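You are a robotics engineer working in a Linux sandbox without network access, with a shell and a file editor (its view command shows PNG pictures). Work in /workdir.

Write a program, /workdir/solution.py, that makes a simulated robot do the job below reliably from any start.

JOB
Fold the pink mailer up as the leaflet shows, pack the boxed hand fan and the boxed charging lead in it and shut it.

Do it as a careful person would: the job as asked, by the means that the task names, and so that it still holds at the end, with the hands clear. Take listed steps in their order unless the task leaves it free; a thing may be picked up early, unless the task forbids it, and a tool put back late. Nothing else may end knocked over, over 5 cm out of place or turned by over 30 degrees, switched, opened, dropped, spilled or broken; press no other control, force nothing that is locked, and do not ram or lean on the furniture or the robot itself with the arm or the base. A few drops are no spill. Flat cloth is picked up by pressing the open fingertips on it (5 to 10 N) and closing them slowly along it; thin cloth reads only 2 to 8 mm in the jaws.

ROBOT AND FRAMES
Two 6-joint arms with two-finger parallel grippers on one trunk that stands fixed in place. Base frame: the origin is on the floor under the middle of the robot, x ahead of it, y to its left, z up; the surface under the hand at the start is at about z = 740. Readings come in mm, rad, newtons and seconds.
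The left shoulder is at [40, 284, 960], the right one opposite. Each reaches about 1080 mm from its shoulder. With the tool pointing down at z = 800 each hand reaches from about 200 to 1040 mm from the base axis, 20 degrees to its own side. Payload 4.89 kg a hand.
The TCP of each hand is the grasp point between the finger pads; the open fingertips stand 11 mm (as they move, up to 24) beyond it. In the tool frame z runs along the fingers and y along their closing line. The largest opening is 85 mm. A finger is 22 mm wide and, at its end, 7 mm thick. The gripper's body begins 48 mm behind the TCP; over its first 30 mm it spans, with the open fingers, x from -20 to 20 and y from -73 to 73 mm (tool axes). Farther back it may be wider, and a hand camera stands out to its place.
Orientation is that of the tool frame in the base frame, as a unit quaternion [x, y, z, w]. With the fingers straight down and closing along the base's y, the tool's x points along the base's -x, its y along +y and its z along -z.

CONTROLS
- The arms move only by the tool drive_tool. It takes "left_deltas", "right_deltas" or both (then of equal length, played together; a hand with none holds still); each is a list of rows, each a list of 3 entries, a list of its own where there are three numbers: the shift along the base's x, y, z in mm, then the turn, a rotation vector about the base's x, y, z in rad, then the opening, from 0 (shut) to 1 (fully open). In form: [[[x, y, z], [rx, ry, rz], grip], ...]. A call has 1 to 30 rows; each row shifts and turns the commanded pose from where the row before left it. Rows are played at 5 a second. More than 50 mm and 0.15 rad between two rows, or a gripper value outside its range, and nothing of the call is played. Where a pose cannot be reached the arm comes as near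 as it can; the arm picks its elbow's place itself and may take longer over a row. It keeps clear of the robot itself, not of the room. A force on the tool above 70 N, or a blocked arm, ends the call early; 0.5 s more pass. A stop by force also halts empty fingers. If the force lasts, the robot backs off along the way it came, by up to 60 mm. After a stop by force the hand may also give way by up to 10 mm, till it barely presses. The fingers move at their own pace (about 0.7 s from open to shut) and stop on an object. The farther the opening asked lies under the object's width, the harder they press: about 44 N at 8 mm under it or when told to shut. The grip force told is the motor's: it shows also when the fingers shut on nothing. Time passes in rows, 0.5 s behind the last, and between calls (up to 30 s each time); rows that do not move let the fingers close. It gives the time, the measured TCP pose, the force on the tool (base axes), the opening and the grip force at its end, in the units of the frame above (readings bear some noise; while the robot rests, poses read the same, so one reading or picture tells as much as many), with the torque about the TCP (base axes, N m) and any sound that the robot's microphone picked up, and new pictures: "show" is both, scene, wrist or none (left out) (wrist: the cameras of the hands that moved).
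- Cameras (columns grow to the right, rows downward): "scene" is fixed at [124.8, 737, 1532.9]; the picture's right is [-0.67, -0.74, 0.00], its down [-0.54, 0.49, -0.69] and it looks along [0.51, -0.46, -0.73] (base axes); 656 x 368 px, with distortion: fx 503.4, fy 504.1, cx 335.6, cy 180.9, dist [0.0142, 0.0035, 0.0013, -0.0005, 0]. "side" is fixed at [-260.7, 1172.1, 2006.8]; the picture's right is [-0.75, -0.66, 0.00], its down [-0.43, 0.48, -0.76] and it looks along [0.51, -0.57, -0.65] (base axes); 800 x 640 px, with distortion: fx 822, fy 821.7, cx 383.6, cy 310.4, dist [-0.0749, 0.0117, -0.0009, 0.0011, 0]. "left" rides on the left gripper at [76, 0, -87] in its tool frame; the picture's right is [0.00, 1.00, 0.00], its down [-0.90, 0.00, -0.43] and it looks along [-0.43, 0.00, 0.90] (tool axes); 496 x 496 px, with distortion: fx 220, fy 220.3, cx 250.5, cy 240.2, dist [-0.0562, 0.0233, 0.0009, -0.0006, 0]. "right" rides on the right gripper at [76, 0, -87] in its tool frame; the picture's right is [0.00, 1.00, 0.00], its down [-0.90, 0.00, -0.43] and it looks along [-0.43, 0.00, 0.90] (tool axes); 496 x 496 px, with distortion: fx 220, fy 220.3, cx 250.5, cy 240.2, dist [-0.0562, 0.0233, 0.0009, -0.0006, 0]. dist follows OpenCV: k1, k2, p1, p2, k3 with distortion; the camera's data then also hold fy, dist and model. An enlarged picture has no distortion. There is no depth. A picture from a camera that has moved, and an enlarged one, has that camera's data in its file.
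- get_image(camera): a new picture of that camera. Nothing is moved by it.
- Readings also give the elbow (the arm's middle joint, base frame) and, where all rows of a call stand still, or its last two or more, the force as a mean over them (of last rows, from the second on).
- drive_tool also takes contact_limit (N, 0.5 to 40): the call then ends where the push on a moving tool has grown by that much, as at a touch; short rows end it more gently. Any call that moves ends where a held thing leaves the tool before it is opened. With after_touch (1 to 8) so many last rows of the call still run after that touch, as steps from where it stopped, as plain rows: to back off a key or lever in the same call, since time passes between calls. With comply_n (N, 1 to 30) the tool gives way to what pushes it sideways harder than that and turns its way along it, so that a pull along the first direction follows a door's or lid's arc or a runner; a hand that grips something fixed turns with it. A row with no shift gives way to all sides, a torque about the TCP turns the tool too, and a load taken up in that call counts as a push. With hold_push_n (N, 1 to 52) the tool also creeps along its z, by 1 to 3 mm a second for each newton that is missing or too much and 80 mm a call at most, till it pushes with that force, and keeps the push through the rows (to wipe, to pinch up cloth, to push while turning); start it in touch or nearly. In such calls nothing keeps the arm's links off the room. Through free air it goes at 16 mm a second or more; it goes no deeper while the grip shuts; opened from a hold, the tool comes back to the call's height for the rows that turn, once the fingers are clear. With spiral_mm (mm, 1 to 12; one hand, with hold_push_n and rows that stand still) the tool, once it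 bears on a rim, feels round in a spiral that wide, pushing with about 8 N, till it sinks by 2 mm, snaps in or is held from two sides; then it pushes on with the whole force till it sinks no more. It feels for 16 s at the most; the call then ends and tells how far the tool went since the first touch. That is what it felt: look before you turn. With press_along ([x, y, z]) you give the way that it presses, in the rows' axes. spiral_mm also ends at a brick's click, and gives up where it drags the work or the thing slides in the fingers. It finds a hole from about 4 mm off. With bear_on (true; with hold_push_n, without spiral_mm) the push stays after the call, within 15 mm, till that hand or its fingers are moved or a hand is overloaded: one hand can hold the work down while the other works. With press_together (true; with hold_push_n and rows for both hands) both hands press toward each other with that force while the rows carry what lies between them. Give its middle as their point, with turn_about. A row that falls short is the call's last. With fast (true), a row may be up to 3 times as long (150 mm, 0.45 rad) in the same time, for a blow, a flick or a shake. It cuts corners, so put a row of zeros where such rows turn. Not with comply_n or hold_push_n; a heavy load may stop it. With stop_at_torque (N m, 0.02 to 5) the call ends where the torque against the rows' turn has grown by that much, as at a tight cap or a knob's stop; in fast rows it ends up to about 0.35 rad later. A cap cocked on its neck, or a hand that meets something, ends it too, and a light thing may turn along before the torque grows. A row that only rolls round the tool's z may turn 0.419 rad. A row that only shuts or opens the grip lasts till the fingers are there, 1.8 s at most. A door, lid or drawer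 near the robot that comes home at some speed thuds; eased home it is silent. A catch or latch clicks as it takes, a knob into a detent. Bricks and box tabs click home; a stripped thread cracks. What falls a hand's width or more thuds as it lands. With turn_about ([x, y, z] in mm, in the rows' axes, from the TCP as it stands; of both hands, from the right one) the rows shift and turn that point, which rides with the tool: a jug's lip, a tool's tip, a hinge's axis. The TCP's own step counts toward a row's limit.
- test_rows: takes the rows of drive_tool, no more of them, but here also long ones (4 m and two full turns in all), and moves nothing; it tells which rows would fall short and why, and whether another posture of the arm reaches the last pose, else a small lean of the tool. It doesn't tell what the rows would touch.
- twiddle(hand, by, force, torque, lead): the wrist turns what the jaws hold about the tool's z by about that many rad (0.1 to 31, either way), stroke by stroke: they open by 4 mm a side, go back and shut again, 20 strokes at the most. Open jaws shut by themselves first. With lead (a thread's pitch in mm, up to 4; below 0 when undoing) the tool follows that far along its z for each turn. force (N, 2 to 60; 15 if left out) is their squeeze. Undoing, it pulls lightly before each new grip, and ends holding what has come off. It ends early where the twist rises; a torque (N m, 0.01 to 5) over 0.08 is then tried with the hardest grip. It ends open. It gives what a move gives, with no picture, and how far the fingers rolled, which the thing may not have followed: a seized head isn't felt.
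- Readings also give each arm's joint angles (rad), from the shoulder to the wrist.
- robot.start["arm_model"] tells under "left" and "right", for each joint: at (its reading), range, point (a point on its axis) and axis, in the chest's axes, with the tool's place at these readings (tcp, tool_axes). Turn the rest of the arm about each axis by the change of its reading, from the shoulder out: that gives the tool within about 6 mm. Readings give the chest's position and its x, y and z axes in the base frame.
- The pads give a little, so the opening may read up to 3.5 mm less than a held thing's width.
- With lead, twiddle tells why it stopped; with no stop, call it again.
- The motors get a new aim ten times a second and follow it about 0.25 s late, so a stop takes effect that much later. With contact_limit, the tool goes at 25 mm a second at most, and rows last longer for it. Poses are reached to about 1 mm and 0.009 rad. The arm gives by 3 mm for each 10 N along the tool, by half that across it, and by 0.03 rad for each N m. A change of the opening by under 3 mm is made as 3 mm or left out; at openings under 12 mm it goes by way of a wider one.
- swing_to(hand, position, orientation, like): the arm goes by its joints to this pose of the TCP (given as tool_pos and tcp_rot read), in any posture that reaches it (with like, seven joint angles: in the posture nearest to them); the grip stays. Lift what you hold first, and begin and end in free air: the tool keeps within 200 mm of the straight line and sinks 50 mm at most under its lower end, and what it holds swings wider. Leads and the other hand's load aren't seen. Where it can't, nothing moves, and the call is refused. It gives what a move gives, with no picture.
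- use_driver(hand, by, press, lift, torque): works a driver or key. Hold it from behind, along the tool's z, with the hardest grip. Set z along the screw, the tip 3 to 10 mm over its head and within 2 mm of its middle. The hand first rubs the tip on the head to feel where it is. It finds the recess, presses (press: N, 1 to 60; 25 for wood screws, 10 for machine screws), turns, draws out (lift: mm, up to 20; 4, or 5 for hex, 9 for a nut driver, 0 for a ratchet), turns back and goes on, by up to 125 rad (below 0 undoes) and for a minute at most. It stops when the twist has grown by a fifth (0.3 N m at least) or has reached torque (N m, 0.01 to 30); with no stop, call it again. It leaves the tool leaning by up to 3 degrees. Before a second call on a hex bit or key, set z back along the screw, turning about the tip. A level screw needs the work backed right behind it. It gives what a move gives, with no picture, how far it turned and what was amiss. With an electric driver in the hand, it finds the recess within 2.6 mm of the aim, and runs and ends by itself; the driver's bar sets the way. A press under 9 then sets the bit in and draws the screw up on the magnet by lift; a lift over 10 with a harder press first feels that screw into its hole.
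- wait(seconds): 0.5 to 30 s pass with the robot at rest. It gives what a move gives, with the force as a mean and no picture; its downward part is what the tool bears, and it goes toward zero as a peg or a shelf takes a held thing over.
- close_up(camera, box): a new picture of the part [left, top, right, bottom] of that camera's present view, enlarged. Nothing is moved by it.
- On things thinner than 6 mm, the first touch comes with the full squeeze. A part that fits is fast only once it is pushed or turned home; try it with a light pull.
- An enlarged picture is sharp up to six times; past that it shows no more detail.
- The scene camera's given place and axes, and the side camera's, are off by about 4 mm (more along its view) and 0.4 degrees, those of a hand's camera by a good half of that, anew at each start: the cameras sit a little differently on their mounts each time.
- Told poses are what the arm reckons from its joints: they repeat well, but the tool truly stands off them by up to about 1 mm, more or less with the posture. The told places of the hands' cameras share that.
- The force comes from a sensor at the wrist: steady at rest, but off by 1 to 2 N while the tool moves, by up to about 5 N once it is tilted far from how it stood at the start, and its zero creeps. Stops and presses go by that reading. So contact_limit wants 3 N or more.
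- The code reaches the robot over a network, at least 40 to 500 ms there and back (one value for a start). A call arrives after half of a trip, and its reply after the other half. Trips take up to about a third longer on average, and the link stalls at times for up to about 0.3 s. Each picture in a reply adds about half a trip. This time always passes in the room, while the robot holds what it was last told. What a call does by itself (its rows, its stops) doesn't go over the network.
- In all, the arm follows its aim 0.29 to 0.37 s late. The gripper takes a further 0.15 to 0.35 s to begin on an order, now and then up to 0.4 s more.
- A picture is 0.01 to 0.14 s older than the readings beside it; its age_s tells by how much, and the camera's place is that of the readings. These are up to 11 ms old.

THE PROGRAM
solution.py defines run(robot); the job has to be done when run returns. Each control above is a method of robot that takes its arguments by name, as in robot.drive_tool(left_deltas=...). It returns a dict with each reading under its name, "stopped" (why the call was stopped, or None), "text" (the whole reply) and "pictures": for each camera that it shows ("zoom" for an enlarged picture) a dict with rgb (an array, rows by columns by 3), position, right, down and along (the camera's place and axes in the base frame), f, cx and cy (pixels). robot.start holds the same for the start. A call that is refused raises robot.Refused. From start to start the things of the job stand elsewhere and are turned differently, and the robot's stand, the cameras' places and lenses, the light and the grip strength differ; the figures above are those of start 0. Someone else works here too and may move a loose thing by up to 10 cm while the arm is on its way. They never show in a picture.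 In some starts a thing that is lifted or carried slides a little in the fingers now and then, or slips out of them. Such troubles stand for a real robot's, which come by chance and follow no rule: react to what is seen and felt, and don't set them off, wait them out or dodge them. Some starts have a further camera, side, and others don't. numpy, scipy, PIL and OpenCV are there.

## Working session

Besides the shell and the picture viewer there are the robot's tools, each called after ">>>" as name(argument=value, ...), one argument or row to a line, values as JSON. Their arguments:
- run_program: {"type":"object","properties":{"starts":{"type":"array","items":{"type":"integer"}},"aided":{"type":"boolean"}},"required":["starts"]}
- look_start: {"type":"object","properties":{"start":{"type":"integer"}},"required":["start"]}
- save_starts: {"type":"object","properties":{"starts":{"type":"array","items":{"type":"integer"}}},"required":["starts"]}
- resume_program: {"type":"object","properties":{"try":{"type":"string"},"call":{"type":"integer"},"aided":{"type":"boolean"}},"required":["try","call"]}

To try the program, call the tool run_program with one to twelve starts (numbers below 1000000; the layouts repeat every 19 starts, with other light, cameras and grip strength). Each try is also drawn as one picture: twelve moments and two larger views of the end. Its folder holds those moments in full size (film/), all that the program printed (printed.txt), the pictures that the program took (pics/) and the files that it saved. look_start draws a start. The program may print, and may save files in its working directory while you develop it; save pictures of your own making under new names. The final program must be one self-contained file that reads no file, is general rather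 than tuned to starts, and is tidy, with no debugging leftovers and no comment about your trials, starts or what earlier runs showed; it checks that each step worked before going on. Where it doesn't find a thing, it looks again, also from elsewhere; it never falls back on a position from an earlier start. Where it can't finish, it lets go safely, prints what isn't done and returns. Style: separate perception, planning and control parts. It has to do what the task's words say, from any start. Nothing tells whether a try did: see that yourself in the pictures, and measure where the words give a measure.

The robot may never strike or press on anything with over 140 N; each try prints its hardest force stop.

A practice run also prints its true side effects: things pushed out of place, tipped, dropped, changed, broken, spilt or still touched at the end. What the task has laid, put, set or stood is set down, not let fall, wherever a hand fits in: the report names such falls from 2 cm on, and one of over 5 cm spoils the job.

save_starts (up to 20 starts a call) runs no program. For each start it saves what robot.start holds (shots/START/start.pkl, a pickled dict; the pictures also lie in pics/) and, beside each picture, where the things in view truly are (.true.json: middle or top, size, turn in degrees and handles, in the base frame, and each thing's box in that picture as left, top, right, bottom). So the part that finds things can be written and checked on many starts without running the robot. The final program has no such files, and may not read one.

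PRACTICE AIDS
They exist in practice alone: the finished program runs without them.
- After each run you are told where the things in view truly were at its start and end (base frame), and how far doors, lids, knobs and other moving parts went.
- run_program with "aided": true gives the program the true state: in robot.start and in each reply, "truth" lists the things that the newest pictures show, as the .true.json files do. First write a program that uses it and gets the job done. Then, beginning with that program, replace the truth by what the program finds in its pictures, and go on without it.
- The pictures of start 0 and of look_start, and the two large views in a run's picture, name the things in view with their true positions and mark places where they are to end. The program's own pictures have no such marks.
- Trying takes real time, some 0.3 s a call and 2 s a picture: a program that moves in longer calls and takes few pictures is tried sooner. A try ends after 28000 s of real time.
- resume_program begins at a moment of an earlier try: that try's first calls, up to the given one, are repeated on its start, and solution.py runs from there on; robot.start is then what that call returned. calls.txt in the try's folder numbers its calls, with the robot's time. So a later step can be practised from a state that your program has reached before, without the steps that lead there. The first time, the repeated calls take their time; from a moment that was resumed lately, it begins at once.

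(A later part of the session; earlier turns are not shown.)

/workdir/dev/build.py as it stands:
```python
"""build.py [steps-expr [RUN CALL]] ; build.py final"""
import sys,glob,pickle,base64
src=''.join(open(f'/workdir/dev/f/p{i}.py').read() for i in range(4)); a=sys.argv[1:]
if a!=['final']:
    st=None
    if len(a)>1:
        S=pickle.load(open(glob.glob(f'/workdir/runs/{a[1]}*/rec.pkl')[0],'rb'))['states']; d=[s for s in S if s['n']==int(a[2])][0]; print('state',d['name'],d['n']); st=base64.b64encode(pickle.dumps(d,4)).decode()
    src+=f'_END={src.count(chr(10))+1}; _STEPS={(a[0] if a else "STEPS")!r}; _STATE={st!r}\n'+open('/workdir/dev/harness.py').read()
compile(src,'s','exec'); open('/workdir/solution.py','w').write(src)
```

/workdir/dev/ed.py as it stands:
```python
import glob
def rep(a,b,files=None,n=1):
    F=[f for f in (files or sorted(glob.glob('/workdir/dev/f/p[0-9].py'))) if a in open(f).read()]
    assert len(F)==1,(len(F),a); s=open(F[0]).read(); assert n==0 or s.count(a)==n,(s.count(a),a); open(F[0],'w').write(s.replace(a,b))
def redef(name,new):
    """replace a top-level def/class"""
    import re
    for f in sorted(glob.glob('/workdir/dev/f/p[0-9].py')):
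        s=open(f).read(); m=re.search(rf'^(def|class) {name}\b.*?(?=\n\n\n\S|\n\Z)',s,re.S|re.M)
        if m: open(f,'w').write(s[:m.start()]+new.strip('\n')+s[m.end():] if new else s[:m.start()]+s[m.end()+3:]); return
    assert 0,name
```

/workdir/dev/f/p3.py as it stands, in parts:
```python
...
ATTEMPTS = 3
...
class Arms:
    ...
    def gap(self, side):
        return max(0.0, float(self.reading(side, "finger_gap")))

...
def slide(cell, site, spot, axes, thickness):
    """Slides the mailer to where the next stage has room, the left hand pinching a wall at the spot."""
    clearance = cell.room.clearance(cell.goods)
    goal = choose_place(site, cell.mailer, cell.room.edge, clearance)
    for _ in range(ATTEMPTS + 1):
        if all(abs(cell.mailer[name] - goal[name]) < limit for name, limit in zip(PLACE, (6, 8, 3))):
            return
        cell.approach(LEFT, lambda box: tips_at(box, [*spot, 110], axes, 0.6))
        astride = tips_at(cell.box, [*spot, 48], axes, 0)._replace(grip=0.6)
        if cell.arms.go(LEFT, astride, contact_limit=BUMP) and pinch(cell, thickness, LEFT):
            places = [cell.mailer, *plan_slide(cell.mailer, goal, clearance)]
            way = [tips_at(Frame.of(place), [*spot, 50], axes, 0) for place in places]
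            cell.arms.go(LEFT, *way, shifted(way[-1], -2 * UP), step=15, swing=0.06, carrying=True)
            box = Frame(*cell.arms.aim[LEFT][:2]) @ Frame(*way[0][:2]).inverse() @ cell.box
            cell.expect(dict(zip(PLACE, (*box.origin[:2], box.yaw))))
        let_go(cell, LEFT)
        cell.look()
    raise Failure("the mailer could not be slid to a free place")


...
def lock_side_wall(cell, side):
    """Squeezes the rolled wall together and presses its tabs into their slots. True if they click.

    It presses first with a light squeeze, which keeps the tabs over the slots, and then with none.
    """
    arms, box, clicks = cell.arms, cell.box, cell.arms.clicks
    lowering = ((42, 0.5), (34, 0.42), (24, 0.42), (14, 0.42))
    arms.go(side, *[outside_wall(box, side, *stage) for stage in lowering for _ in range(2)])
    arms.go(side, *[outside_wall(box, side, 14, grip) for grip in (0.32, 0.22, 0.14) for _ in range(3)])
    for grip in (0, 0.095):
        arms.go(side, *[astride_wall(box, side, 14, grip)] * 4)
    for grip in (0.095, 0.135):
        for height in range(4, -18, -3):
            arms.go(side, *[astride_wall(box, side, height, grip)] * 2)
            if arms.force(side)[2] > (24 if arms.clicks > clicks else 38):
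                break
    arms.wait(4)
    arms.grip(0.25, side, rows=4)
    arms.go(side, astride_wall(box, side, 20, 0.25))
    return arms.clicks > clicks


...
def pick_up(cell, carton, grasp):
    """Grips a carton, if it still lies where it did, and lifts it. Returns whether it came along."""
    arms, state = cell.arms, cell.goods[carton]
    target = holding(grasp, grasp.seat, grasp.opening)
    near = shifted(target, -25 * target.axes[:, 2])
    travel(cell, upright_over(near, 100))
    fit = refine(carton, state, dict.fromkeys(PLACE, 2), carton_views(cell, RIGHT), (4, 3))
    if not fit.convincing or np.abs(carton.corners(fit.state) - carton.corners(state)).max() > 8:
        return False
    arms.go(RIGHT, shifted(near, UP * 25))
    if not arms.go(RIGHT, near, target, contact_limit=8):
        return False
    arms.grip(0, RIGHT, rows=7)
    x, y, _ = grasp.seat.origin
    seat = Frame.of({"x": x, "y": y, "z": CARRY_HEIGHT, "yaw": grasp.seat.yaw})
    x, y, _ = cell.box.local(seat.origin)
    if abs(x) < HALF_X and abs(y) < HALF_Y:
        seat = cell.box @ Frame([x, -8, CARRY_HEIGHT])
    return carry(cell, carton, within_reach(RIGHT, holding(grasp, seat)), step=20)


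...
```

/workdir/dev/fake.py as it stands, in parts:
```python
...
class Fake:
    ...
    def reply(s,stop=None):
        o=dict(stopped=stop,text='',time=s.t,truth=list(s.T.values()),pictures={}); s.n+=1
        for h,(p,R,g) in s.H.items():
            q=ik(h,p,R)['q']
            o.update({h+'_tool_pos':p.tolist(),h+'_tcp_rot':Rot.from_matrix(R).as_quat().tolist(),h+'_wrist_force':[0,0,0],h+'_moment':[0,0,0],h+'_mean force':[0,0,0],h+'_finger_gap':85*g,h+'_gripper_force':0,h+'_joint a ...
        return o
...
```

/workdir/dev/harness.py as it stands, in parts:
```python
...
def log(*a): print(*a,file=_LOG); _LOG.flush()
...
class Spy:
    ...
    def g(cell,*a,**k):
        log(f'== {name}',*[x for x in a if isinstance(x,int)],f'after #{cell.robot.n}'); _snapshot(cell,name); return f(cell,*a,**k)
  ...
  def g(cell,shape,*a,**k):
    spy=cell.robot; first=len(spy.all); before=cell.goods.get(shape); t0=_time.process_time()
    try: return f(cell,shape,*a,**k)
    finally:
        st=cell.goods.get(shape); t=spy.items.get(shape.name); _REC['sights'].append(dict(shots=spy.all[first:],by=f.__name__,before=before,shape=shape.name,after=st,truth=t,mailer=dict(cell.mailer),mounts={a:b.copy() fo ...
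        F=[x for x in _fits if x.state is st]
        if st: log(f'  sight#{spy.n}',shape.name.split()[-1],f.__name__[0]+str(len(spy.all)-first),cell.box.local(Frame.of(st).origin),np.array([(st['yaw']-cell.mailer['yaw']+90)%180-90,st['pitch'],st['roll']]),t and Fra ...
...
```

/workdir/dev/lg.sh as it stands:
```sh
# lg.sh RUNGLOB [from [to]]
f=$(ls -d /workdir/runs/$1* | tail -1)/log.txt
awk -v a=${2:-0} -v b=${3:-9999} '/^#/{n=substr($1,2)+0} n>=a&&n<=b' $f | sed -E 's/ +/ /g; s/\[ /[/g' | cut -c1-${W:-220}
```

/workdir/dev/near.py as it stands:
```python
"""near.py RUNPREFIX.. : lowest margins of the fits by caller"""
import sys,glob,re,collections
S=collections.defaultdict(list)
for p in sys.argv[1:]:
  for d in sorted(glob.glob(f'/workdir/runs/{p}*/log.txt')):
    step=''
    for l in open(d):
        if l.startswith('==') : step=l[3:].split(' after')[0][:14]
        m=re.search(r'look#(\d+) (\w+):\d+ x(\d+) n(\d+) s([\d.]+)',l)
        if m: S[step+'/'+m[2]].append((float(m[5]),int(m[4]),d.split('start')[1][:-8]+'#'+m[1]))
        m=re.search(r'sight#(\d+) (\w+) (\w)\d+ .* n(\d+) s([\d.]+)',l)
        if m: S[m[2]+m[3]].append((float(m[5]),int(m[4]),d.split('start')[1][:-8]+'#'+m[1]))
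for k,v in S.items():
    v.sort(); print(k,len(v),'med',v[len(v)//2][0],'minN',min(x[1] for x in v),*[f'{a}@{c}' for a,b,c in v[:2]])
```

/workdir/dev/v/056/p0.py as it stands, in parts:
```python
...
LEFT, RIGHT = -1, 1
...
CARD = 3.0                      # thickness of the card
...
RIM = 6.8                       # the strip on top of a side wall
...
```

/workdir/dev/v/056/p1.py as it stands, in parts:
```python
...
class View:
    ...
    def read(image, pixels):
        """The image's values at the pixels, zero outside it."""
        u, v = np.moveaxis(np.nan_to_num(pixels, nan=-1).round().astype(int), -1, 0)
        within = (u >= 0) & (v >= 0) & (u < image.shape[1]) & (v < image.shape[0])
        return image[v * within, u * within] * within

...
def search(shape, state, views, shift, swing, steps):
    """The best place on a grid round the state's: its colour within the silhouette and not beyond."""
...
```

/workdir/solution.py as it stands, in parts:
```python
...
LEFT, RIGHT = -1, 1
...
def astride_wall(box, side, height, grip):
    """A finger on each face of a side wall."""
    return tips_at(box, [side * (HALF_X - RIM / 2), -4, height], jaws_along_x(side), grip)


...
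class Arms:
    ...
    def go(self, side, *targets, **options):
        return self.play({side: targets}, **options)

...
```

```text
truly, parts that move: way bar (green end pushed in: it drives in; red: o slides from -5 (shut) to 5 (open) mm: 5 at the start, 5 to 5 on the way, 5 at the end; pink mailer back wall turns from 90 (shut) to 0 (open) degrees: -0 at the start, -0 to 149.9 on the way, 91 at the end; pink mailer left back ear turns from 90 (shut) to 0 (open) degrees: 0 at the start, -35 to 151.7 on the way, 89.6 at the end; pink mailer left lid wing turns from 90 (shut) to 0 (open) degrees: 0 at the start, -0.3 to 96.3 on the way, 89.2 at the end; pink mailer lid turns from 90 (shut) to 0 (open) degrees: -0 at the start, -22.3 to 90.2 on the way, 90.2 at the end; pink mailer left outer wall turns from 90 (shut) to 0 (open) degrees: -0 at the start, -0.8 to 90.3 on the way, 89.6 at the end; pink mailer left wall top turns from 90 (shut) to 0 (open) degrees: 0 at the start, -0.7 to 99.3 on the way, 90.6 at the end; pink mailer tuck flap turns from 90 (shut) to 0 (open) degrees: -0 at the start, -0 to 112.6 on the way, 89.5 at the end
The mailer is folded, packed and shut.

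start 319: the program ran to its end; ended at 692 s after 370 calls; force stops 0; side effects: none; picture: runs/059_start319/film.png
truly, at the start (base frame, mm): pink mailer middle [622.0, 173.0, 741.0], turned -105.0 degrees; boxed hand fan middle [669.0, -186.0, 758.0], turned -85.0 degrees; pink mailer inside top [626.0, 172.0, 743.0], turned -105.0 degrees; boxed charging lead middle [872.0, -131.0, 749.0], turned -150.0 degrees; pink mailer left inner wall middle [680.0, 393.0, 741.0], turned to 0.0 degrees (shut 90.0, open 0.0); pink mailer left wall top middle [670.0, 354.0, 741.0], turned to 0.0 degrees (shut 90.0, open 0.0); pink mailer left outer wall middle [659.0, 314.0, 741.0], turned to -0.0 degrees (shut 90.0, open 0.0); pink mailer left front ear middle [557.0, 330.0, 741.0], turned to -0.0 degrees (shut 90.0, open 0.0); pink mailer left back ear middle [756.0, 277.0, 741.0], turned to 0.0 degrees (shut 90.0, open 0.0); mailer leaflet middle [912.0, 639.0, 873.0], turned -93.0 degrees; pink mailer left lid wing middle [854.0, 241.0, 741.0], turned to 0.0 degrees (shut 90.0, open 0.0); electric cross screwdriver middle [613.0, -521.0, 899.0], turned 0.0 degrees; pink mailer front wall middle [521.0, 200.0, 741.0], turned to 0.0 degrees (shut 90.0, open 0.0); pink mailer right inner wall middle [563.0, -46.0, 741.0], turned to 0.0 degrees (shut 90.0, open 0.0); pink mailer back wall middle [722.0, 147.0, 741.0], turned to -0.0 degrees (shut 90.0, open 0.0); pink mailer right wall top middle [574.0, -7.0, 741.0], turned to 0.0 degrees (shut 90.0, open 0.0)
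truly, at the end (base frame, mm): pink mailer middle [676.0, 112.0, 741.0], turned -89.0 degrees; boxed hand fan middle [656.0, 112.0, 761.0], turned -89.0 degrees; pink mailer inside top [680.0, 113.0, 743.0], turned -89.0 degrees; boxed charging lead middle [709.0, 113.0, 752.0], turned -89.0 degrees; pink mailer right wall top middle [677.0, 7.0, 817.0], turned to 88.8 degrees (shut 90.0, open 0.0); pink mailer left wall top middle [674.0, 218.0, 817.0], turned to 90.2 degrees (shut 90.0, open 0.0); pink mailer right lid wing middle [677.0, 15.0, 787.0], turned to 89.2 degrees (shut 90.0, open 0.0); pink mailer right outer wall middle [677.0, 4.0, 779.0], turned to 89.6 degrees (shut 90.0, open 0.0); pink mailer left lid wing middle [675.0, 210.0, 787.0], turned to 89.2 degrees (shut 90.0, open 0.0); pink mailer left outer wall middle [674.0, 221.0, 779.0], turned to 89.6 degrees (shut 90.0, open 0.0); pink mailer right back ear middle [713.0, 8.0, 777.0], turned to 89.6 degrees (shut 90.0, open 0.0); pink mailer left back ear middle [710.0, 218.0, 777.0], turned to 89.6 degrees (shut 90.0, open 0.0); pink mailer right inner wall middle [677.0, 11.0, 780.0], turned to 90.7 degrees (shut 90.0, open 0.0); pink mailer left inner wall middle [674.0, 214.0, 779.0], turned to 89.3 degrees (shut 90.0, open 0.0); pink mailer right front ear middle [640.0, 7.0, 778.0], turned to 89.6 degrees (shut 90.0, open 0.0); pink mailer left front ear middle [638.0, 217.0, 778.0], turned to 89.6 degrees (shut 90.0, open 0.0)
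truly, parts that move: pink mailer left inner wall turns from 90 (shut) to 0 (open) degrees: 0 at the start, 0 to 98.9 on the way, 89.3 at the end; pink mailer left wall top turns from 90 (shut) to 0 (open) degrees: 0 at the start, -0.8 to 99.5 on the way, 90.2 at the end; pink mailer left outer wall turns from 90 (shut) to 0 (open) degrees: -0 at the start, -1.1 to 90.3 on the way, 89.6 at the end; pink mailer left front ear turns from 90 (shut) to 0 (open) degrees: -0 at the start, -32.3 to 156.3 on the way, 89.6 at the end; pink mailer left back ear turns from 90 (shut) to 0 (open) degrees: 0 at the start, -35.3 to 151.4 on the way, 89.6 at the end; pink mailer left lid wing turns from 90 (shut) to 0 (open) degrees: 0 at the start, 0 to 96 on the way, 89.2 at the end; pink mailer front wall turns from 90 (shut) to 0 (open) degrees: 0 at the start, 0 to 148.3 on the way, 89.3 at the end; pink mailer right inner wall turns from 90 (shut) to 0 (open) degrees: 0 at the start, 0 to 109.9 on the way, 90.7 at the end
The mailer is folded, packed and shut.
```

```bash
cd /workdir; mkdir -p dev/v/059; cp dev/f/p*.py dev/v/059/; grep -n '!!' runs/059_start304/log.txt | sed -E 's/ +/ /g' | cut -c1-330; for s in 304 303 313; do grep -E "lean_lid_back.*B=|fold_back_wall.* x" runs/059_start$s/log.txt | grep look | sed -E 's/ +/ /g' | cut -c1-130; done
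```

```text
124:#154 296 lock_side_wall:1369 R[103 -5 16][-1 -1 0]g15.1 rI=103 rR=72 !! {'stopped': 'stopped in row 8 (right hand): the held thing left the tool; the commanded pose is now the measured one'}
125:#155 297 lock_side_wall:1369 R[103 -4 14][ 1 -2 0]g13.5 rI=106 rR=70 !! {'stopped': 'stopped in row 3 (right hand): the held thing left the tool; the commanded pose is now the measured one'}
126:#156 299 lock_side_wall:1369 R[104 -4 15][-2 2 1]g12.7 !! {'stopped': 'stopped in row 4 (right hand): the held thing left the tool; the commanded pose is now the measured one'}
130:#160 306 lock_side_wall:1374 R[105 -4 6][-1 -1 0]g9.1 rI=100 rR=81 !! {'stopped': 'stopped in row 2 (right hand): the held thing left the tool; the commanded pose is now the measured one', 'heard': 'click, click'}
164:#197 371 lock_side_wall:1368 L[-93 -3 28][0 0 0]g34.8 lI=53 !! {'stopped': 'stopped in row 6 (left hand): the held thing left the tool; the commanded pose is now the measured one'}
181:#214 396 lock_side_wall:1377 lI=88 lR=92 !! {'stopped': 'stopped (left hand): the force on the tool passed its limit at 70 N (the readings are from after the stop); the commanded pose is now the
220:#268 479 carry:1492 R[0 2 8][0 0 1]g44.5 lead[646 95 752 89 0] !! {'stopped': "stopped in row 18 (right hand): the force on the tool changed by as much as was asked; the commanded pose now lies on the row's line, as 
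249:#310 551 carry:1492 R[ 0 -14 29][ 1 -2 0]g49.1 fan[630 96 766 90 12] !! {'stopped': "stopped in row 18 (right hand): the force on the tool changed by as much as was asked; the commanded pose now lies on the row's line, as 
 look#81 fold_back_wall:1263 x1 n233 s0.69 [ 0.8 -0.2 -0.2] B=89/89? L=4/5 F=85/86? 0.5s
 look#133 lean_lid_back:1222 x1 n196 s0.93 [ 0.1 -1.5 -0.2] B=87/87? L=-7/-7? F=88/89? 0.4s
 look#81 fold_back_wall:1263 x1 n219 s0.67 [ 1.3 1.5 -0.5] B=89/89? L=5/5 F=87/87? 0.4s
 look#133 lean_lid_back:1222 x1 n196 s0.93 [ 0.3 -0.1 0.4] B=86/87? L=-7/-7? F=88/89? 0.8s
 look#81 fold_back_wall:1263 x1 n256 s0.78 [0.1 0.9 0.3] B=90/89? L=5/7 F=87/87? 0.5s
 look#133 lean_lid_back:1222 x1 n199 s0.94 [ 0.1 -0.6 0.3] B=86/86? L=-8/-7? F=89/89? 0.4s
```

```bash
cd /workdir; for s in 309 310 311 319 315 317; do echo $s $(grep -E '^==' runs/059_start$s/log.txt | sed -E 's/== (.{1,14}).* after #/\1:/' | tr '\n' '|'); done; cd dev; python3 near.py 059 | tail -14
```

```text
309 find the maile:0|fold the front:8|make room to f:37|fold the back :50|fold the ears :81|fold_ears -1:81|fold_ears 1:104|square_walls:119|roll the side :133|fold_side_wall:133|roll_side_flap:149|fold_side_wall:173|roll_side_flap:189|find the goods:221|pack the boxed:242|pick_up:250|pack the boxed:284|pick_up:292|pick_up:310|bend the tuck :332|shut the lid:345|fold_wings:345|
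310 find the maile:0|fold the front:8|make room to f:37|fold the back :50|fold the ears :81|fold_ears -1:81|fold_ears 1:104|square_walls:119|roll the side :133|fold_side_wall:133|roll_side_flap:149|fold_side_wall:174|roll_side_flap:190|find the goods:219|pack the boxed:245|pick_up:253|pick_up:269|pack the boxed:303|pick_up:311|bend the tuck :333|shut the lid:346|fold_wings:346|
311 find the maile:0|fold the front:8|make room to f:37|fold the back :63|fold the ears :94|fold_ears -1:94|fold_ears 1:117|square_walls:132|roll the side :146|fold_side_wall:146|roll_side_flap:162|fold_side_wall:187|roll_side_flap:203|find the goods:232|pack the boxed:253|pick_up:261|pack the boxed:295|pick_up:303|bend the tuck :325|shut the lid:338|fold_wings:338|
319 find the maile:0|fold the front:8|make room to f:37|fold the back :50|fold the ears :81|fold_ears -1:81|fold_ears 1:104|square_walls:119|roll the side :133|fold_side_wall:133|roll_side_flap:149|fold_side_wall:170|roll_side_flap:186|find the goods:217|pack the boxed:238|pick_up:246|pack the boxed:280|pick_up:288|pick_up:304|bend the tuck :326|shut the lid:339|fold_wings:339|
315 find the maile:0|fold the front:8|make room to f:37|fold the back :50|fold the ears :81|fold_ears -1:81|fold_ears 1:104|square_walls:119|roll the side :133|fold_side_wall:133|roll_side_flap:149|fold_side_wall:176|roll_side_flap:192|find the goods:224|pack the boxed:245|pick_up:253|pack the boxed:287|pick_up:295|bend the tuck :317|shut the lid:330|fold_wings:330|
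317 find the maile:0|fold the front:8|make room to f:37|fold the back :50|fold the ears :81|fold_ears -1:81|fold_ears 1:104|square_walls:119|roll the side :133|fold_side_wall:133|roll_side_flap:149|fold_side_wall:173|roll_side_flap:189|find the goods:220|pack the boxed:241|pick_up:249|pack the boxed:283|pick_up:291|bend the tuck :313|shut the lid:326|fold_wings:326|
roll_side_flap/fold_side_walls 12 med 0.93 minN 173 0.86@318#219 0.86@316#221
leads 12 med 0.88 minN 55 0.7@311#235 0.74@315#227
fans 12 med 0.92 minN 79 0.8@318#225 0.83@316#227
find the goods/approach 12 med 0.75 minN 166 0.66@304#238 0.71@317#231
find the goods/slide 12 med 0.79 minN 246 0.72@317#240 0.72@312#239
pack the boxed/pack 24 med 0.87 minN 93 0.84@303#239 0.84@319#240
leadi 37 med 0.85 minN 130 0.74@317#271 0.74@311#261
pick_up/put_in 24 med 0.87 minN 93 0.83@310#279 0.83@312#258
pick_up/pack 27 med 0.86 minN 93 0.79@304#314 0.8@319#320
pick_up/pack_lead 12 med 0.87 minN 94 0.82@310#297 0.85@304#284
fani 26 med 0.85 minN 166 0.69@311#325 0.7@303#309
bend the tuck /approach 12 med 0.87 minN 224 0.8@303#313 0.81@304#324
fold_wings/fold_wings 12 med 0.8 minN 298 0.76@304#337 0.76@303#326
fold_wings/shut_lid 12 med 0.72 minN 343 0.63@316#355 0.7@304#360
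```

```bash
cd /workdir; W=150 bash dev/lg.sh 059_start304 194 220; W=150 bash dev/lg.sh 059_start304 157 172; grep -A1 -E "^21[2-5] " runs/059_start304/calls.txt | cut -c1-250
```

```text
#194 363 roll_side_flap:1355 L[-237 -3 59][2 -1 1]g59.3 
#195 366 roll_side_flap:1358 L[-111 -4 91][-1 -1 1]g59.5 lI=26 lR=17 lW=90
#196 369 roll_side_flap:1358 L[-88 -3 41][1 -1 1]g52.0 lI=29 lR=98
#197 371 lock_side_wall:1368 L[-93 -3 28][0 0 0]g34.8 lI=53 !! {'stopped': 'stopped in row 6 (left hand): the held thing left the tool; the commanded 
#198 372 lock_side_wall:1368 L[-94 -3 16][-3 0 5]g35.1 lI=57 lR=100
#199 375 lock_side_wall:1369 L[-101 -3 16][6 -3 6]g19.2 lI=93 lR=78
#200 377 lock_side_wall:1371 L[-102 -3 16][2 -1 5]g16.4 lI=100 lR=73
#201 379 lock_side_wall:1371 L[-105 -3 16][-1 -1 4]g10.9 lI=109 lR=69
#202 380 lock_side_wall:1374 L[-105 -2 9][-2 0 11]g10.9 
#203 381 lock_side_wall:1374 L[-105 -2 7][-2 0 13]g10.9 
#204 382 lock_side_wall:1374 L[-105 -2 6][-3 -3 22]g10.9 
#205 384 lock_side_wall:1374 L[-105 -2 6][-3 -4 27]g10.9 
#206 385 lock_side_wall:1374 L[-105 -2 6][-3 -6 36]g10.9 
#207 386 lock_side_wall:1374 L[-105 -2 6][-4 -7 43]g10.9 
#208 387 lock_side_wall:1374 L[-105 -2 6][1 3 4]g10.9 
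#209 388 lock_side_wall:1374 L[-105 -2 6][-2 -1 13]g10.9 
#210 390 lock_side_wall:1374 L[-105 -2 6][-2 -1 20]g10.4 
#211 391 lock_side_wall:1374 L[-105 -2 6][-3 -4 26]g10.4 
#212 392 lock_side_wall:1374 L[-105 -2 6][-3 -5 35]g10.4 
#213 393 lock_side_wall:1374 L[-105 -2 6][-3 -8 42]g10.4 
#214 396 lock_side_wall:1377 lI=88 lR=92 !! {'stopped': 'stopped (left hand): the force on the tool passed its limit at 70 N (the readings are from af
#215 398 lock_side_wall:1378 L[-105 -2 5][0 0 0]g21.6 
#216 399 lock_side_wall:1379 L[-105 -1 35][0 0 -1]g21.6 
#217 402 pinch:1095 L[-105 -1 35][-1 0 -1]g9.6 
#218 404 let_go:1087 L[-104 -1 36][0 0 -1]g34.3 lR=91
#219 406 let_go:1088 L[-106 -1 106][0 0 -1]g34.3 
#157 301 lock_side_wall:1369 R[105 -5 14][-5 1 0]g12.7 rI=109
#158 302 lock_side_wall:1371 R[105 -5 14][-4 -1 3]g9.1 
#159 304 lock_side_wall:1371 R[105 -5 14][-4 -2 0]g9.1 rI=105 rR=75
#160 306 lock_side_wall:1374 R[105 -4 6][-1 -1 0]g9.1 rI=100 rR=81 !! {'stopped': 'stopped in row 2 (right hand): the held thing left the tool; the co
#161 307 lock_side_wall:1374 R[105 -4 6][-3 -3 5]g9.1 
#162 308 lock_side_wall:1374 R[105 -4 6][-2 -4 10]g9.1 B=88
#163 309 lock_side_wall:1374 R[105 -4 5][0 -6 16]g9.1 
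#164 311 lock_side_wall:1374 R[105 -4 5][0 -7 22]g9.1 rI=93 rR=87
#165 312 lock_side_wall:1374 R[105 -3 5][1 -8 27]g9.1 rI=91 rR=89
#166 314 lock_side_wall:1374 R[106 -4 5][0 -2 3]g12.0 
#167 315 lock_side_wall:1374 R[106 -3 5][0 -2 10]g12.0 
#168 316 lock_side_wall:1374 R[106 -4 5][0 -3 14]g12.0 x=566
#169 317 lock_side_wall:1374 R[105 -4 5][-1 -4 20]g12.0 
#170 318 lock_side_wall:1374 R[105 -4 5][-1 -5 26]g12.0 
#171 323 lock_side_wall:1377 
#172 326 lock_side_wall:1378 R[105 -3 6][-1 1 2]g21.3 
212 391.9 s drive_tool
213 393.0 s drive_tool
214 396.1 s wait
215 398.5 s drive_tool
216 399.4 s drive_tool
```

```bash
cd /workdir; W=120 bash dev/lg.sh 059_start309 292 302; W=120 bash dev/lg.sh 059_start310 253 262;  W=120 bash dev/lg.sh 059_start319 288 297; W=120 bash dev/lg.sh 059_start311 38 58
```

```text
#293 615 travel:1432 R[303 -30 155][0 0 1]g85.2 
#296 618 pick_up:1474 R[303 -29 81][1 -1 1]g85.2 
#297 621 pick_up:1475 R[303 -30 30][0 0 1]g85.2 
#298 625 pick_up:1477 R[303 -30 21][0 0 0]g49.6 
#299 627 carry:1492 R[303 -29 120][1 0 -2]g49.6 fan[631 -183 858 29 0]
#300 630 carry:1492 R[280 -16 116][-1 0 0]g18.4 fan[640 -166 758 75 0] !! {'stopped': 'stopped in row 9 (right hand): th
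#301 632 release:1526 R[280 -16 122][-1 0 0]g60.8 
#302 634 release:1528 R[281 -16 171][0 0 -1]g60.8 
 look#304 pack:1535 x1 n98 s0.89 [-0.3 0.1 -0.3] 0.1s
#254 436 travel:1432 R[287 106 141][0 1 0]g85.2 
#257 438 pick_up:1474 R[287 107 67][0 0 0]g85.2 lead[735 -186 749 -148 0]
#258 441 pick_up:1475 R[287 106 16][0 0 -1]g85.2 lead[662 -152 749 -150 0]
#259 444 pick_up:1477 R[287 106 3][0 0 -1]g0.0 
#260 447 release:1526 R[287 106 7][0 0 -1]g55.2 
#261 448 release:1528 R[287 106 112][0 1 -1]g55.2 
 look#263 pack:1535 x1 n98 s0.86 [-0.1 0.1 -0.6] 0.1s
#289 519 travel:1432 R[302 -7 156][0 0 1]g85.1 
#292 522 pick_up:1474 R[303 -7 81][-1 0 1]g84.8 fan[665 -190 758 -85 0]
#293 524 pick_up:1475 R[303 -7 34][0 0 8]g85.8 fan[626 -230 758 -83 0]
#294 528 pick_up:1477 R[302 -3 27][-4 9 18]g0.0 fan[647 -228 771 -83 50]
#295 531 release:1526 R[301 -3 32][0 1 1]g60.2 fan[617 -232 758 -79 0]
#296 532 release:1528 R[303 -7 128][0 1 0]g60.2 
 look#298 pack:1535 x1 n95 s0.85 [-0.2 -0.5 -0. ] 0.1s
#38 76 approach:1034 L[-42 -68 110][0 0 0]g51.2 
 look#41 approach:1035 x1 n399 s0.80 [-0.5 1.2 0.1] 0.1s
#42 82 slide:1108 L[-42 -67 51][0 -1 0]g51.2 
#43 85 pinch:1095 L[-40 -66 48][0 0 0]g3.1 F=90
#44 89 slide:1111 L[-68 -67 50][2 2 4]g2.7 x=566 y=162 yaw=-90
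#45 92 let_go:1087 L[-68 -67 51][0 0 0]g34.0 F=88
#46 94 let_go:1088 L[-68 -68 92][0 0 0]g34.0 
 look#50 slide:1115 x1 n382 s0.80 [-0.8 1.2 -0. ] 0.1s
#51 100 approach:1034 L[-41 -68 110][0 0 0]g50.8 
 look#54 approach:1035 x1 n408 s0.80 [-0.8 1.1 -0. ] 0.1s
#55 106 slide:1108 L[-41 -67 52][0 -1 0]g50.8 
#56 109 pinch:1095 L[-41 -66 48][0 -1 0]g2.7 F=90
#57 111 slide:1111 L[-41 -66 48][0 0 1]g2.7 y=189
#58 113 let_go:1087 L[-41 -66 49][0 -1 0]g34.0 F=88
```

```bash
cd /workdir; python3 - <<'EOF'
import glob,re
for f in sorted(glob.glob('runs/05[3-9]_*/log.txt')):
    L=[re.sub(r'\[ ','[',re.sub(' +',' ',l)) for l in open(f)]
    out=[]
    for h in 'RL':
        P=[]
        for l in L:
            m=re.search(rf'lock_side_wall:\d+ {h}\[(\S+) (\S+) (\S+)\]\[(\S+) (\S+) (\S+)\]g([\d.]+)',l)
            if m: P.append([float(x) for x in m.groups()]+['click' in l])
        Q=[p for p in P if p[2]<10 and p[6]<14]
        if Q: out.append(f"{h} y{Q[0][1]:.0f} g{Q[0][6]} f0={Q[0][5]:.0f} max{max(p[5] for p in Q):.0f} click@{[i-P.index(Q[0]) for i,p in enumerate(P) if p[7]]}")
    if out: print(f[5:17],' | '.join(out))
EOF
```

```text
053_start205 R y-6 g11.5 f0=4 max27 click@[-1] | L y-5 g11.5 f0=6 max26 click@[-2]
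053_start206 R y-3 g9.1 f0=5 max26 click@[0] | L y-3 g9.1 f0=7 max28 click@[0]
053_start207 R y-5 g9.2 f0=22 max30 click@[-1] | L y-4 g9.5 f0=21 max31 click@[-1]
053_start208 R y-2 g9.2 f0=22 max30 click@[-5] | L y-4 g9.2 f0=20 max30 click@[-2]
053_start209 R y-3 g9.2 f0=5 max27 click@[0] | L y-4 g11.5 f0=4 max32 click@[-2]
053_start210 R y-4 g9.2 f0=24 max29 click@[-1] | L y-2 g11.6 f0=5 max29 click@[-5]
053_start211 R y-3 g11.5 f0=6 max30 click@[-1] | L y-2 g11.2 f0=11 max25 click@[-2]
053_start213 R y-3 g9.3 f0=6 max27 click@[-2] | L y-2 g11.3 f0=7 max24 click@[-2]
053_start215 R y-3 g9.2 f0=7 max27 click@[0] | L y-3 g9.2 f0=21 max29 click@[-2]
053_start216 R y-1 g9.2 f0=16 max29 click@[-1] | L y-2 g9.5 f0=5 max24 click@[0]
053_start217 R y-3 g9.2 f0=7 max28 click@[-2] | L y-4 g11.3 f0=5 max27 click@[-1]
055_start219 R y-2 g9.6 f0=4 max27 click@[0] | L y-5 g9.1 f0=6 max25 click@[-2]
055_start221 R y-4 g9.2 f0=21 max27 click@[-1] | L y-5 g9.2 f0=23 max28 click@[-1]
056_start215 R y-4 g9.2 f0=21 max29 click@[-3] | L y-3 g9.2 f0=22 max26 click@[-2]
056_start300 R y-5 g9.1 f0=6 max28 click@[0] | L y-2 g9.1 f0=24 max29 click@[-4]
056_start301 R y-4 g9.1 f0=23 max28 click@[-2] | L y-4 g9.1 f0=8 max32 click@[0]
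056_start302 R y-4 g11.2 f0=3 max25 click@[-1] | L y-3 g11.2 f0=5 max24 click@[-1]
056_start303 R y-2 g11.2 f0=8 max25 click@[-1] | L y-4 g9.2 f0=10 max26 click@[0]
056_start305 R y-6 g9.4 f0=2 max29 click@[0] | L y-6 g9.4 f0=6 max30 click@[0]
056_start306 R y-5 g11.5 f0=4 max27 click@[-1] | L y-5 g11.3 f0=7 max27 click@[-1]
056_start307 R y-5 g9.2 f0=1 max26 click@[0] | L y-7 g9.2 f0=7 max25 click@[0]
056_start308 R y-3 g9.5 f0=6 max25 click@[0] | L y-4 g9.2 f0=16 max30 click@[-1]
056_start313 R y-3 g11.1 f0=5 max26 click@[-2] | L y-3 g9.3 f0=3 max31 click@[0]
056_start314 R y-4 g11.6 f0=6 max26 click@[-5] | L y-4 g11.6 f0=10 max31 click@[-2]
059_start303 R y-2 g11.2 f0=5 max30 click@[-1] | L y-4 g9.2 f0=9 max26 click@[0]
059_start304 R y-4 g9.1 f0=0 max27 click@[0] | L y-2 g10.9 f0=11 max43 click@[]
059_start309 R y-3 g9.2 f0=15 max30 click@[-1] | L y-3 g9.2 f0=4 max29 click@[-1]
059_start310 R y-4 g9.2 f0=23 max26 click@[-2] | L y-3 g9.2 f0=24 max29 click@[-2]
059_start311 R y-3 g9.2 f0=7 max30 click@[0] | L y-4 g9.7 f0=8 max28 click@[0]
059_start312 R y-3 g9.4 f0=20 max27 click@[-2] | L y-4 g9.4 f0=7 max25 click@[0]
059_start313 R y-2 g9.3 f0=7 max28 click@[0] | L y-3 g9.3 f0=5 max30 click@[0]
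059_start315 R y-4 g9.1 f0=19 max29 click@[-1] | L y-5 g9.1 f0=6 max31 click@[0]
059_start316 R y-4 g9.2 f0=18 max30 click@[-2] | L y-6 g9.2 f0=6 max29 click@[-4]
059_start317 R y-4 g9.2 f0=14 max27 click@[-1] | L y-4 g9.2 f0=4 max25 click@[-3]
059_start318 R y-2 g9.3 f0=20 max26 click@[-2] | L y-3 g9.3 f0=20 max31 click@[-2]
059_start319 R y-4 g11.5 f0=6 max26 click@[-1] | L y-5 g9.3 f0=8 max28 click@[-4]
```

```bash
cd /workdir; grep -E "^==" runs/059_start304/log.txt | sed -n 10,14p;  W=130 bash dev/lg.sh 059_start304 175 194; W=130 bash dev/lg.sh 059_start317 189 206
```

```text
== fold_side_wall 1 after #133
== roll_side_flap 1 after #149
== fold_side_wall -1 after #177
== roll_side_flap -1 after #193
== find the goods after #227
#175 331 let_go:1088 L[-214 1 91][1 -1 0]g84.8 
#177 334 fold_side_walls:1419 L[-235 -10 110][0 0 -1]g84.8 
== fold_side_wall -1 after #177
#178 337 approach:1034 L[-226 -1 92][0 0 0]g84.8 
 look#181 approach:1035 x1 n137 s0.78 [-0.5 -1.2 -0.6] 0.2s
#182 341 pry:1135 L[-225 2 6][0 0 0]g84.8 
#183 344 pry:1137 L[-225 1 2][1 -1 1]g84.8 
#184 345 pry:1143 L[-221 3 2][-6 -1 2]g85.5 y=147
#185 346 pry:1146 L[-220 3 1][-9 -1 2]g85.5 
#186 348 pry:1147 L[-191 2 62][-5 2 2]g85.5 lI=34 lR=20
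#187 351 pry:1148 L[-226 3 6][0 0 -1]g84.8 y=149 lI=11 lR=4
#188 354 lift_side_flap:1336 L[-61 0 131][0 -1 2]g43.2 lI=32 lR=19 lW=80
#189 356 lift_side_flap:1339 L[-190 1 94][0 0 0]g43.2 lI=14 lR=7 lW=36
#190 358 wall_angle:1388 L[-214 22 191][0 -1 -1]g85.3 
 look#193 wall_angle:1390 x1 n157 s0.82 [0.6 -0.7 -0. ] lW=37/36? lI=16/14 0.5s
== roll_side_flap -1 after #193
#194 363 roll_side_flap:1355 L[-237 -3 59][2 -1 1]g59.3 
#190 373 roll_side_flap:1355 L[-233 -5 64][-2 1 1]g59.2 
#191 376 roll_side_flap:1358 L[-112 -5 92][-3 0 1]g59.6 lW=90 lR=18 lI=24
#192 378 roll_side_flap:1358 L[-88 -4 41][0 0 2]g51.2 lR=99 lI=28
#193 380 lock_side_wall:1368 L[-92 -5 27][1 0 2]g35.9 lI=52 !! {'stopped': 'stopped in row 6 (left hand): the held thing left the 
#194 381 lock_side_wall:1368 L[-92 -6 16][-2 0 6]g36.8 lI=56
#195 385 lock_side_wall:1369 L[-104 -6 16][0 0 4]g11.5 lF=90 lR=69 lI=108
#196 386 lock_side_wall:1371 L[-106 -5 13][-1 0 0]g9.2 lR=81 lI=99 !! {'stopped': 'stopped in row 1 (left hand): the held thing le
#197 388 lock_side_wall:1371 L[-106 -5 13][0 0 0]g9.2 
#198 389 lock_side_wall:1371 L[-106 -5 14][-1 0 0]g9.2 
#199 391 lock_side_wall:1374 L[-105 -4 6][-2 0 4]g9.2 lR=83 lI=97
#200 392 lock_side_wall:1374 L[-105 -4 6][-1 -3 12]g9.2 
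#201 394 lock_side_wall:1374 L[-105 -4 5][-3 -2 16]g9.2 lR=88 lI=93
#202 395 lock_side_wall:1374 L[-105 -4 5][-3 -5 25]g9.2 lR=90 lI=90
#203 397 lock_side_wall:1374 L[-105 -5 5][0 0 3]g11.1 
#204 398 lock_side_wall:1374 L[-105 -4 5][0 -2 10]g11.1 
#205 400 lock_side_wall:1374 L[-105 -4 5][0 -4 18]g11.1 
#206 401 lock_side_wall:1374 L[-105 -4 5][-1 -3 24]g11.1 lI=88
```

```bash
cd /workdir/dev; python3 build.py "(('t',probe),)" 059_start304 193; cat >> ../solution.py <<'EOF'
def probe(cell):
    arms=cell.arms; side=LEFT; box=cell.box
    arms.aim[side]=astride_wall(box,side,14,0.095)
    for grip in (0,0.095,0,0.16,0,0.095):
        arms.go(side, *[astride_wall(box, side, 14, grip)] * 4); log(arms.reply['left_gripper_force'])
def clear_hand(*a): pass
EOF
```

```text
state roll_side_flap 193
```

>>> resume_program(
  try="059_start304",
  call=201,
  aided=true,
)

```text
start 304: the program ran to its end; ended at 396 s after 6 calls; force stops 0; side effects: mailer right side is still touched; mailer right inner is still touched; mailer left side is still touched; mailer left inner is still touched; picture: runs/060_start304/film.png
truly, at the start (base frame, mm): pink mailer middle [576.0, 110.0, 741.0], turned -114.0 degrees; boxed hand fan middle [637.0, -236.0, 758.0], turned 93.0 degrees; pink mailer inside top [579.0, 109.0, 743.0], turned -114.0 degrees; boxed charging lead middle [762.0, -195.0, 749.0], turned 73.0 degrees; pink mailer left inner wall middle [669.0, 318.0, 741.0], turned to 0.0 degrees (shut 90.0, open 0.0); pink mailer left wall top middle [652.0, 281.0, 741.0], turned to 0.0 degrees (shut 90.0, open 0.0); pink mailer left outer wall middle [636.0, 244.0, 741.0], turned to -0.0 degrees (shut 90.0, open 0.0); pink mailer left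 front ear middle [538.0, 276.0, 741.0], turned to -0.0 degrees (shut 90.0, open 0.0); pink mailer left back ear middle [725.0, 191.0, 741.0], turned to 0.0 degrees (shut 90.0, open 0.0); mailer leaflet middle [804.0, 544.0, 873.0], turned -82.0 degrees; electric cross screwdriver middle [563.0, -521.0, 899.0], turned 0.0 degrees; pink mailer right lid wing middle [713.0, -89.0, 741.0], turned to 0.0 degrees (shut 90.0, open 0.0); pink mailer front wall middle [481.0, 153.0, 741.0], turned to 0.0 degrees (shut 90.0, open 0.0); pink mailer right back ear middle [614.0, -55.0, 741.0], turned to 0.0 degrees (shut 90.0, open 0.0); pink mailer left lid wing middle [816.0, 140.0, 741.0], turned to 0.0 degrees (shut 90.0, open 0.0); pink mailer right inner wall middle [483.0, -97.0, 741.0], turned to 0.0 degrees (shut 90.0, open 0.0)
truly, at the end (base frame, mm): pink mailer middle [566.0, 148.0, 742.0], turned -90.0 degrees; boxed hand fan middle [637.0, -236.0, 758.0], turned 93.0 degrees; pink mailer inside top [570.0, 148.0, 743.0], turned -90.0 degrees; boxed charging lead middle [762.0, -195.0, 749.0], turned 73.0 degrees; pink mailer left outer wall middle [566.0, 257.0, 779.0], turned to 89.7 degrees (shut 90.0, open 0.0); pink mailer left inner wall middle [566.0, 250.0, 781.0], turned to 99.6 degrees (shut 90.0, open 0.0); pink mailer right inner wall middle [566.0, 47.0, 780.0], turned to 91.2 degrees (shut 90.0, open 0.0); pink mailer right outer wall middle [566.0, 40.0, 779.0], turned to 90.0 degrees (shut 90.0, open 0.0); pink mailer right wall top middle [566.0, 44.0, 817.0], turned to 89.2 degrees (shut 90.0, open 0.0); pink mailer right front ear middle [529.0, 43.0, 778.0], turned to 89.7 degrees (shut 90.0, open 0.0); pink mailer left front ear middle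 [529.0, 253.0, 778.0], turned to 89.6 degrees (shut 90.0, open 0.0); pink mailer left wall top middle [566.0, 253.0, 817.0], turned to 80.6 degrees (shut 90.0, open 0.0); pink mailer left back ear middle [603.0, 253.0, 778.0], turned to 89.6 degrees (shut 90.0, open 0.0); pink mailer right back ear middle [603.0, 43.0, 778.0], turned to 89.7 degrees (shut 90.0, open 0.0); pink mailer front wall middle [499.0, 148.0, 779.0], turned to 88.8 degrees (shut 90.0, open 0.0); pink mailer back wall middle [633.0, 148.0, 779.0], turned to 88.8 degrees (shut 90.0, open 0.0)
truly, parts that move: pink mailer left inner wall turns from 90 (shut) to 0 (open) degrees: 0 at the start, 0 to 109.2 on the way, 99.6 at the end; pink mailer left wall top turns from 90 (shut) to 0 (open) degrees: 0 at the start, -0.8 to 99.6 on the way, 80.6 at the end; pink mailer left outer wall turns from 90 (shut) to 0 (open) degrees: -0 at the start, -0.6 to 90.3 on the way, 89.7 at the end; pink mailer left front ear turns from 90 (shut) to 0 (open) degrees: -0 at the start, -35.8 to 153.1 on the way, 89.6 at the end; pink mailer left back ear turns from 90 (shut) to 0 (open) degrees: 0 at the start, -33.2 to 153 on the way, 89.6 at the end; pink mailer right lid wing turns from 90 (shut) to 0 (open) degrees: 0 at the start, 0 to 0.6 on the way, 0.2 at the end; pink mailer front wall turns from 90 (shut) to 0 (open) degrees: 0 at the start, 0 to 149.1 on the way, 88.8 at the end; pink mailer right back ear turns from 90 (shut) to 0 (open) degrees: 0 at the start, -33.2 to 151.2 on the way, 89.7 at the end
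The mailer is folded, packed and shut.
```

```bash
cd /workdir; W=260 bash dev/lg.sh 060_start304
```

```text
#194 381 run:1737 L[-106 -3 16][-2 -1 4]g9.1 x=566 y=148 yaw=-90 z=742 lI=109 lR=71 lW=90 lF=90 lB=90 F=89 rB=90 rI=91 L=-7 B=88 rR=89 rW=90 rF=90 T=14 fan[637 -236 758 93 0] lead[762 -195 749 73 0]
16.1
#195 383 run:1737 L[-105 -3 14][-2 0 0]g9.1 lI=101 lR=79
10.4
#196 390 run:1737 L[-105 -3 14][-2 0 0]g9.1 
10.8
#197 392 run:1737 L[-104 -3 14][0 0 0]g13.5 
0.0
#198 394 run:1737 L[-105 -3 14][-2 0 0]g9.1 
21.3
#199 396 run:1737 L[-106 -3 14][-2 0 0]g9.6 lI=100 lR=81 !! {'heard': 'click, click'}
2.1
```

```bash
cd /workdir/dev; diff -rq f v/059; cat > /tmp/e.py <<'EOF'
exec(open('/workdir/dev/ed.py').read())
rep('''    for grip in (0, 0.095):
        arms.go(side, *[astride_wall(box, side, 14, grip)] * 4)
''','''    for _ in range(ATTEMPTS + 1):
        for grip in (0, 0.095):
            arms.go(side, *[astride_wall(box, side, 14, grip)] * 4)
        # The tabs drag on the floor, and are over their slots only once the wall is fully together.
        if arms.clicks > clicks or arms.gap(side) < RIM + CARD:
            break
''')
rep('''arms.go(RIGHT, near, target, contact_limit=8)''','''arms.go(RIGHT, near, target, contact_limit=6)''')
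EOF
python3 /tmp/e.py; grep -h -E "pick_up:14(66|75) " ../runs/05[369]*/log.txt | sed -E 's/ +/ /g; s/\[ /[/g' | grep -oE '\]\[[-0-9 ]+\]' | sort | uniq -c | sort -k1nr | tr '\n' ' '; python3 build.py "(('left wall',lambda cell: fold_side_wall(cell,LEFT)),)" 059_start304 177
```

```text
     22 ][0 0 0]      10 ][0 0 1]       4 ][1 0 0]       3 ][-1 0 0]       3 ][0 0 -1]       2 ][-1 1 -1]       1 ][-1 0 1]       1 ][-1 1 2]       1 ][0 -1 0]       1 ][0 0 8]       1 ][0 1 0]       1 ][0 1 2]       1 ][1 0 1] state fold_side_wall 177
```

>>> resume_program(
  try="059_start304",
  call=177,
  aided=true,
)

```text
start 304: the program ran to its end; ended at 411 s after 42 calls; force stops 0; side effects: none; picture: runs/061_start304/film.png
truly, at the start (base frame, mm): pink mailer middle [576.0, 110.0, 741.0], turned -114.0 degrees; boxed hand fan middle [637.0, -236.0, 758.0], turned 93.0 degrees; pink mailer inside top [579.0, 109.0, 743.0], turned -114.0 degrees; boxed charging lead middle [762.0, -195.0, 749.0], turned 73.0 degrees; pink mailer left inner wall middle [669.0, 318.0, 741.0], turned to 0.0 degrees (shut 90.0, open 0.0); pink mailer left wall top middle [652.0, 281.0, 741.0], turned to 0.0 degrees (shut 90.0, open 0.0); pink mailer left outer wall middle [636.0, 244.0, 741.0], turned to -0.0 degrees (shut 90.0, open 0.0); pink mailer left front ear middle [538.0, 276.0, 741.0], turned to -0.0 degrees (shut 90.0, open 0.0); pink mailer left back ear middle [725.0, 191.0, 741.0], turned to 0.0 degrees (shut 90.0, open 0.0); mailer leaflet middle [804.0, 544.0, 873.0], turned -82.0 degrees; electric cross screwdriver middle [563.0, -521.0, 899.0], turned 0.0 degrees; pink mailer right lid wing middle [713.0, -89.0, 741.0], turned to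 0.0 degrees (shut 90.0, open 0.0); pink mailer front wall middle [481.0, 153.0, 741.0], turned to 0.0 degrees (shut 90.0, open 0.0); pink mailer right back ear middle [614.0, -55.0, 741.0], turned to 0.0 degrees (shut 90.0, open 0.0); pink mailer left lid wing middle [816.0, 140.0, 741.0], turned to 0.0 degrees (shut 90.0, open 0.0); pink mailer right inner wall middle [483.0, -97.0, 741.0], turned to 0.0 degrees (shut 90.0, open 0.0)
truly, at the end (base frame, mm): pink mailer middle [566.0, 149.0, 741.0], turned -90.0 degrees; boxed hand fan middle [637.0, -236.0, 758.0], turned 93.0 degrees; pink mailer inside top [570.0, 149.0, 743.0], turned -90.0 degrees; boxed charging lead middle [762.0, -195.0, 749.0], turned 73.0 degrees; pink mailer left wall top middle [566.0, 254.0, 816.0], turned to 91.9 degrees (shut 90.0, open 0.0); pink mailer right wall top middle [566.0, 43.0, 817.0], turned to 88.1 degrees (shut 90.0, open 0.0); pink mailer left lid wing middle [643.0, 274.0, 881.0], turned to 0.1 degrees (shut 90.0, open 0.0); pink mailer right lid wing middle [642.0, 23.0, 881.0], turned to 0.2 degrees (shut 90.0, open 0.0); pink mailer right inner wall middle [566.0, 47.0, 780.0], turned to 91.3 degrees (shut 90.0, open 0.0); pink mailer left inner wall middle [566.0, 250.0, 779.0], turned to 87.6 degrees (shut 90.0, open 0.0); pink mailer left outer wall middle [566.0, 257.0, 779.0], turned to 89.6 degrees (shut 90.0, open 0.0); pink mailer right outer wall middle [566.0, 40.0, 779.0], turned to 89.6 degrees (shut 90.0, open 0.0); pink mailer right front ear middle [529.0, 44.0, 778.0], turned to 89.6 degrees (shut 90.0, open 0.0); pink mailer left front ear middle [529.0, 254.0, 778.0], turned to 89.6 degrees (shut 90.0, open 0.0); pink mailer left back ear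 middle [603.0, 254.0, 778.0], turned to 89.6 degrees (shut 90.0, open 0.0); pink mailer right back ear middle [603.0, 44.0, 778.0], turned to 89.6 degrees (shut 90.0, open 0.0)
truly, parts that move: pink mailer left inner wall turns from 90 (shut) to 0 (open) degrees: 0 at the start, 0 to 108.7 on the way, 87.6 at the end; pink mailer left wall top turns from 90 (shut) to 0 (open) degrees: 0 at the start, -0.8 to 99.7 on the way, 91.9 at the end; pink mailer left outer wall turns from 90 (shut) to 0 (open) degrees: -0 at the start, -0.6 to 90.3 on the way, 89.6 at the end; pink mailer left front ear turns from 90 (shut) to 0 (open) degrees: -0 at the start, -35.8 to 153.1 on the way, 89.6 at the end; pink mailer left back ear turns from 90 (shut) to 0 (open) degrees: 0 at the start, -33.2 to 153 on the way, 89.6 at the end; pink mailer right lid wing turns from 90 (shut) to 0 (open) degrees: 0 at the start, 0 to 0.6 on the way, 0.2 at the end; pink mailer front wall turns from 90 (shut) to 0 (open) degrees: 0 at the start, 0 to 149.1 on the way, 89.3 at the end; pink mailer right back ear turns from 90 (shut) to 0 (open) degrees: 0 at the start, -33.2 to 151.2 on the way, 89.6 at the end
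The mailer is folded, packed and shut.
```

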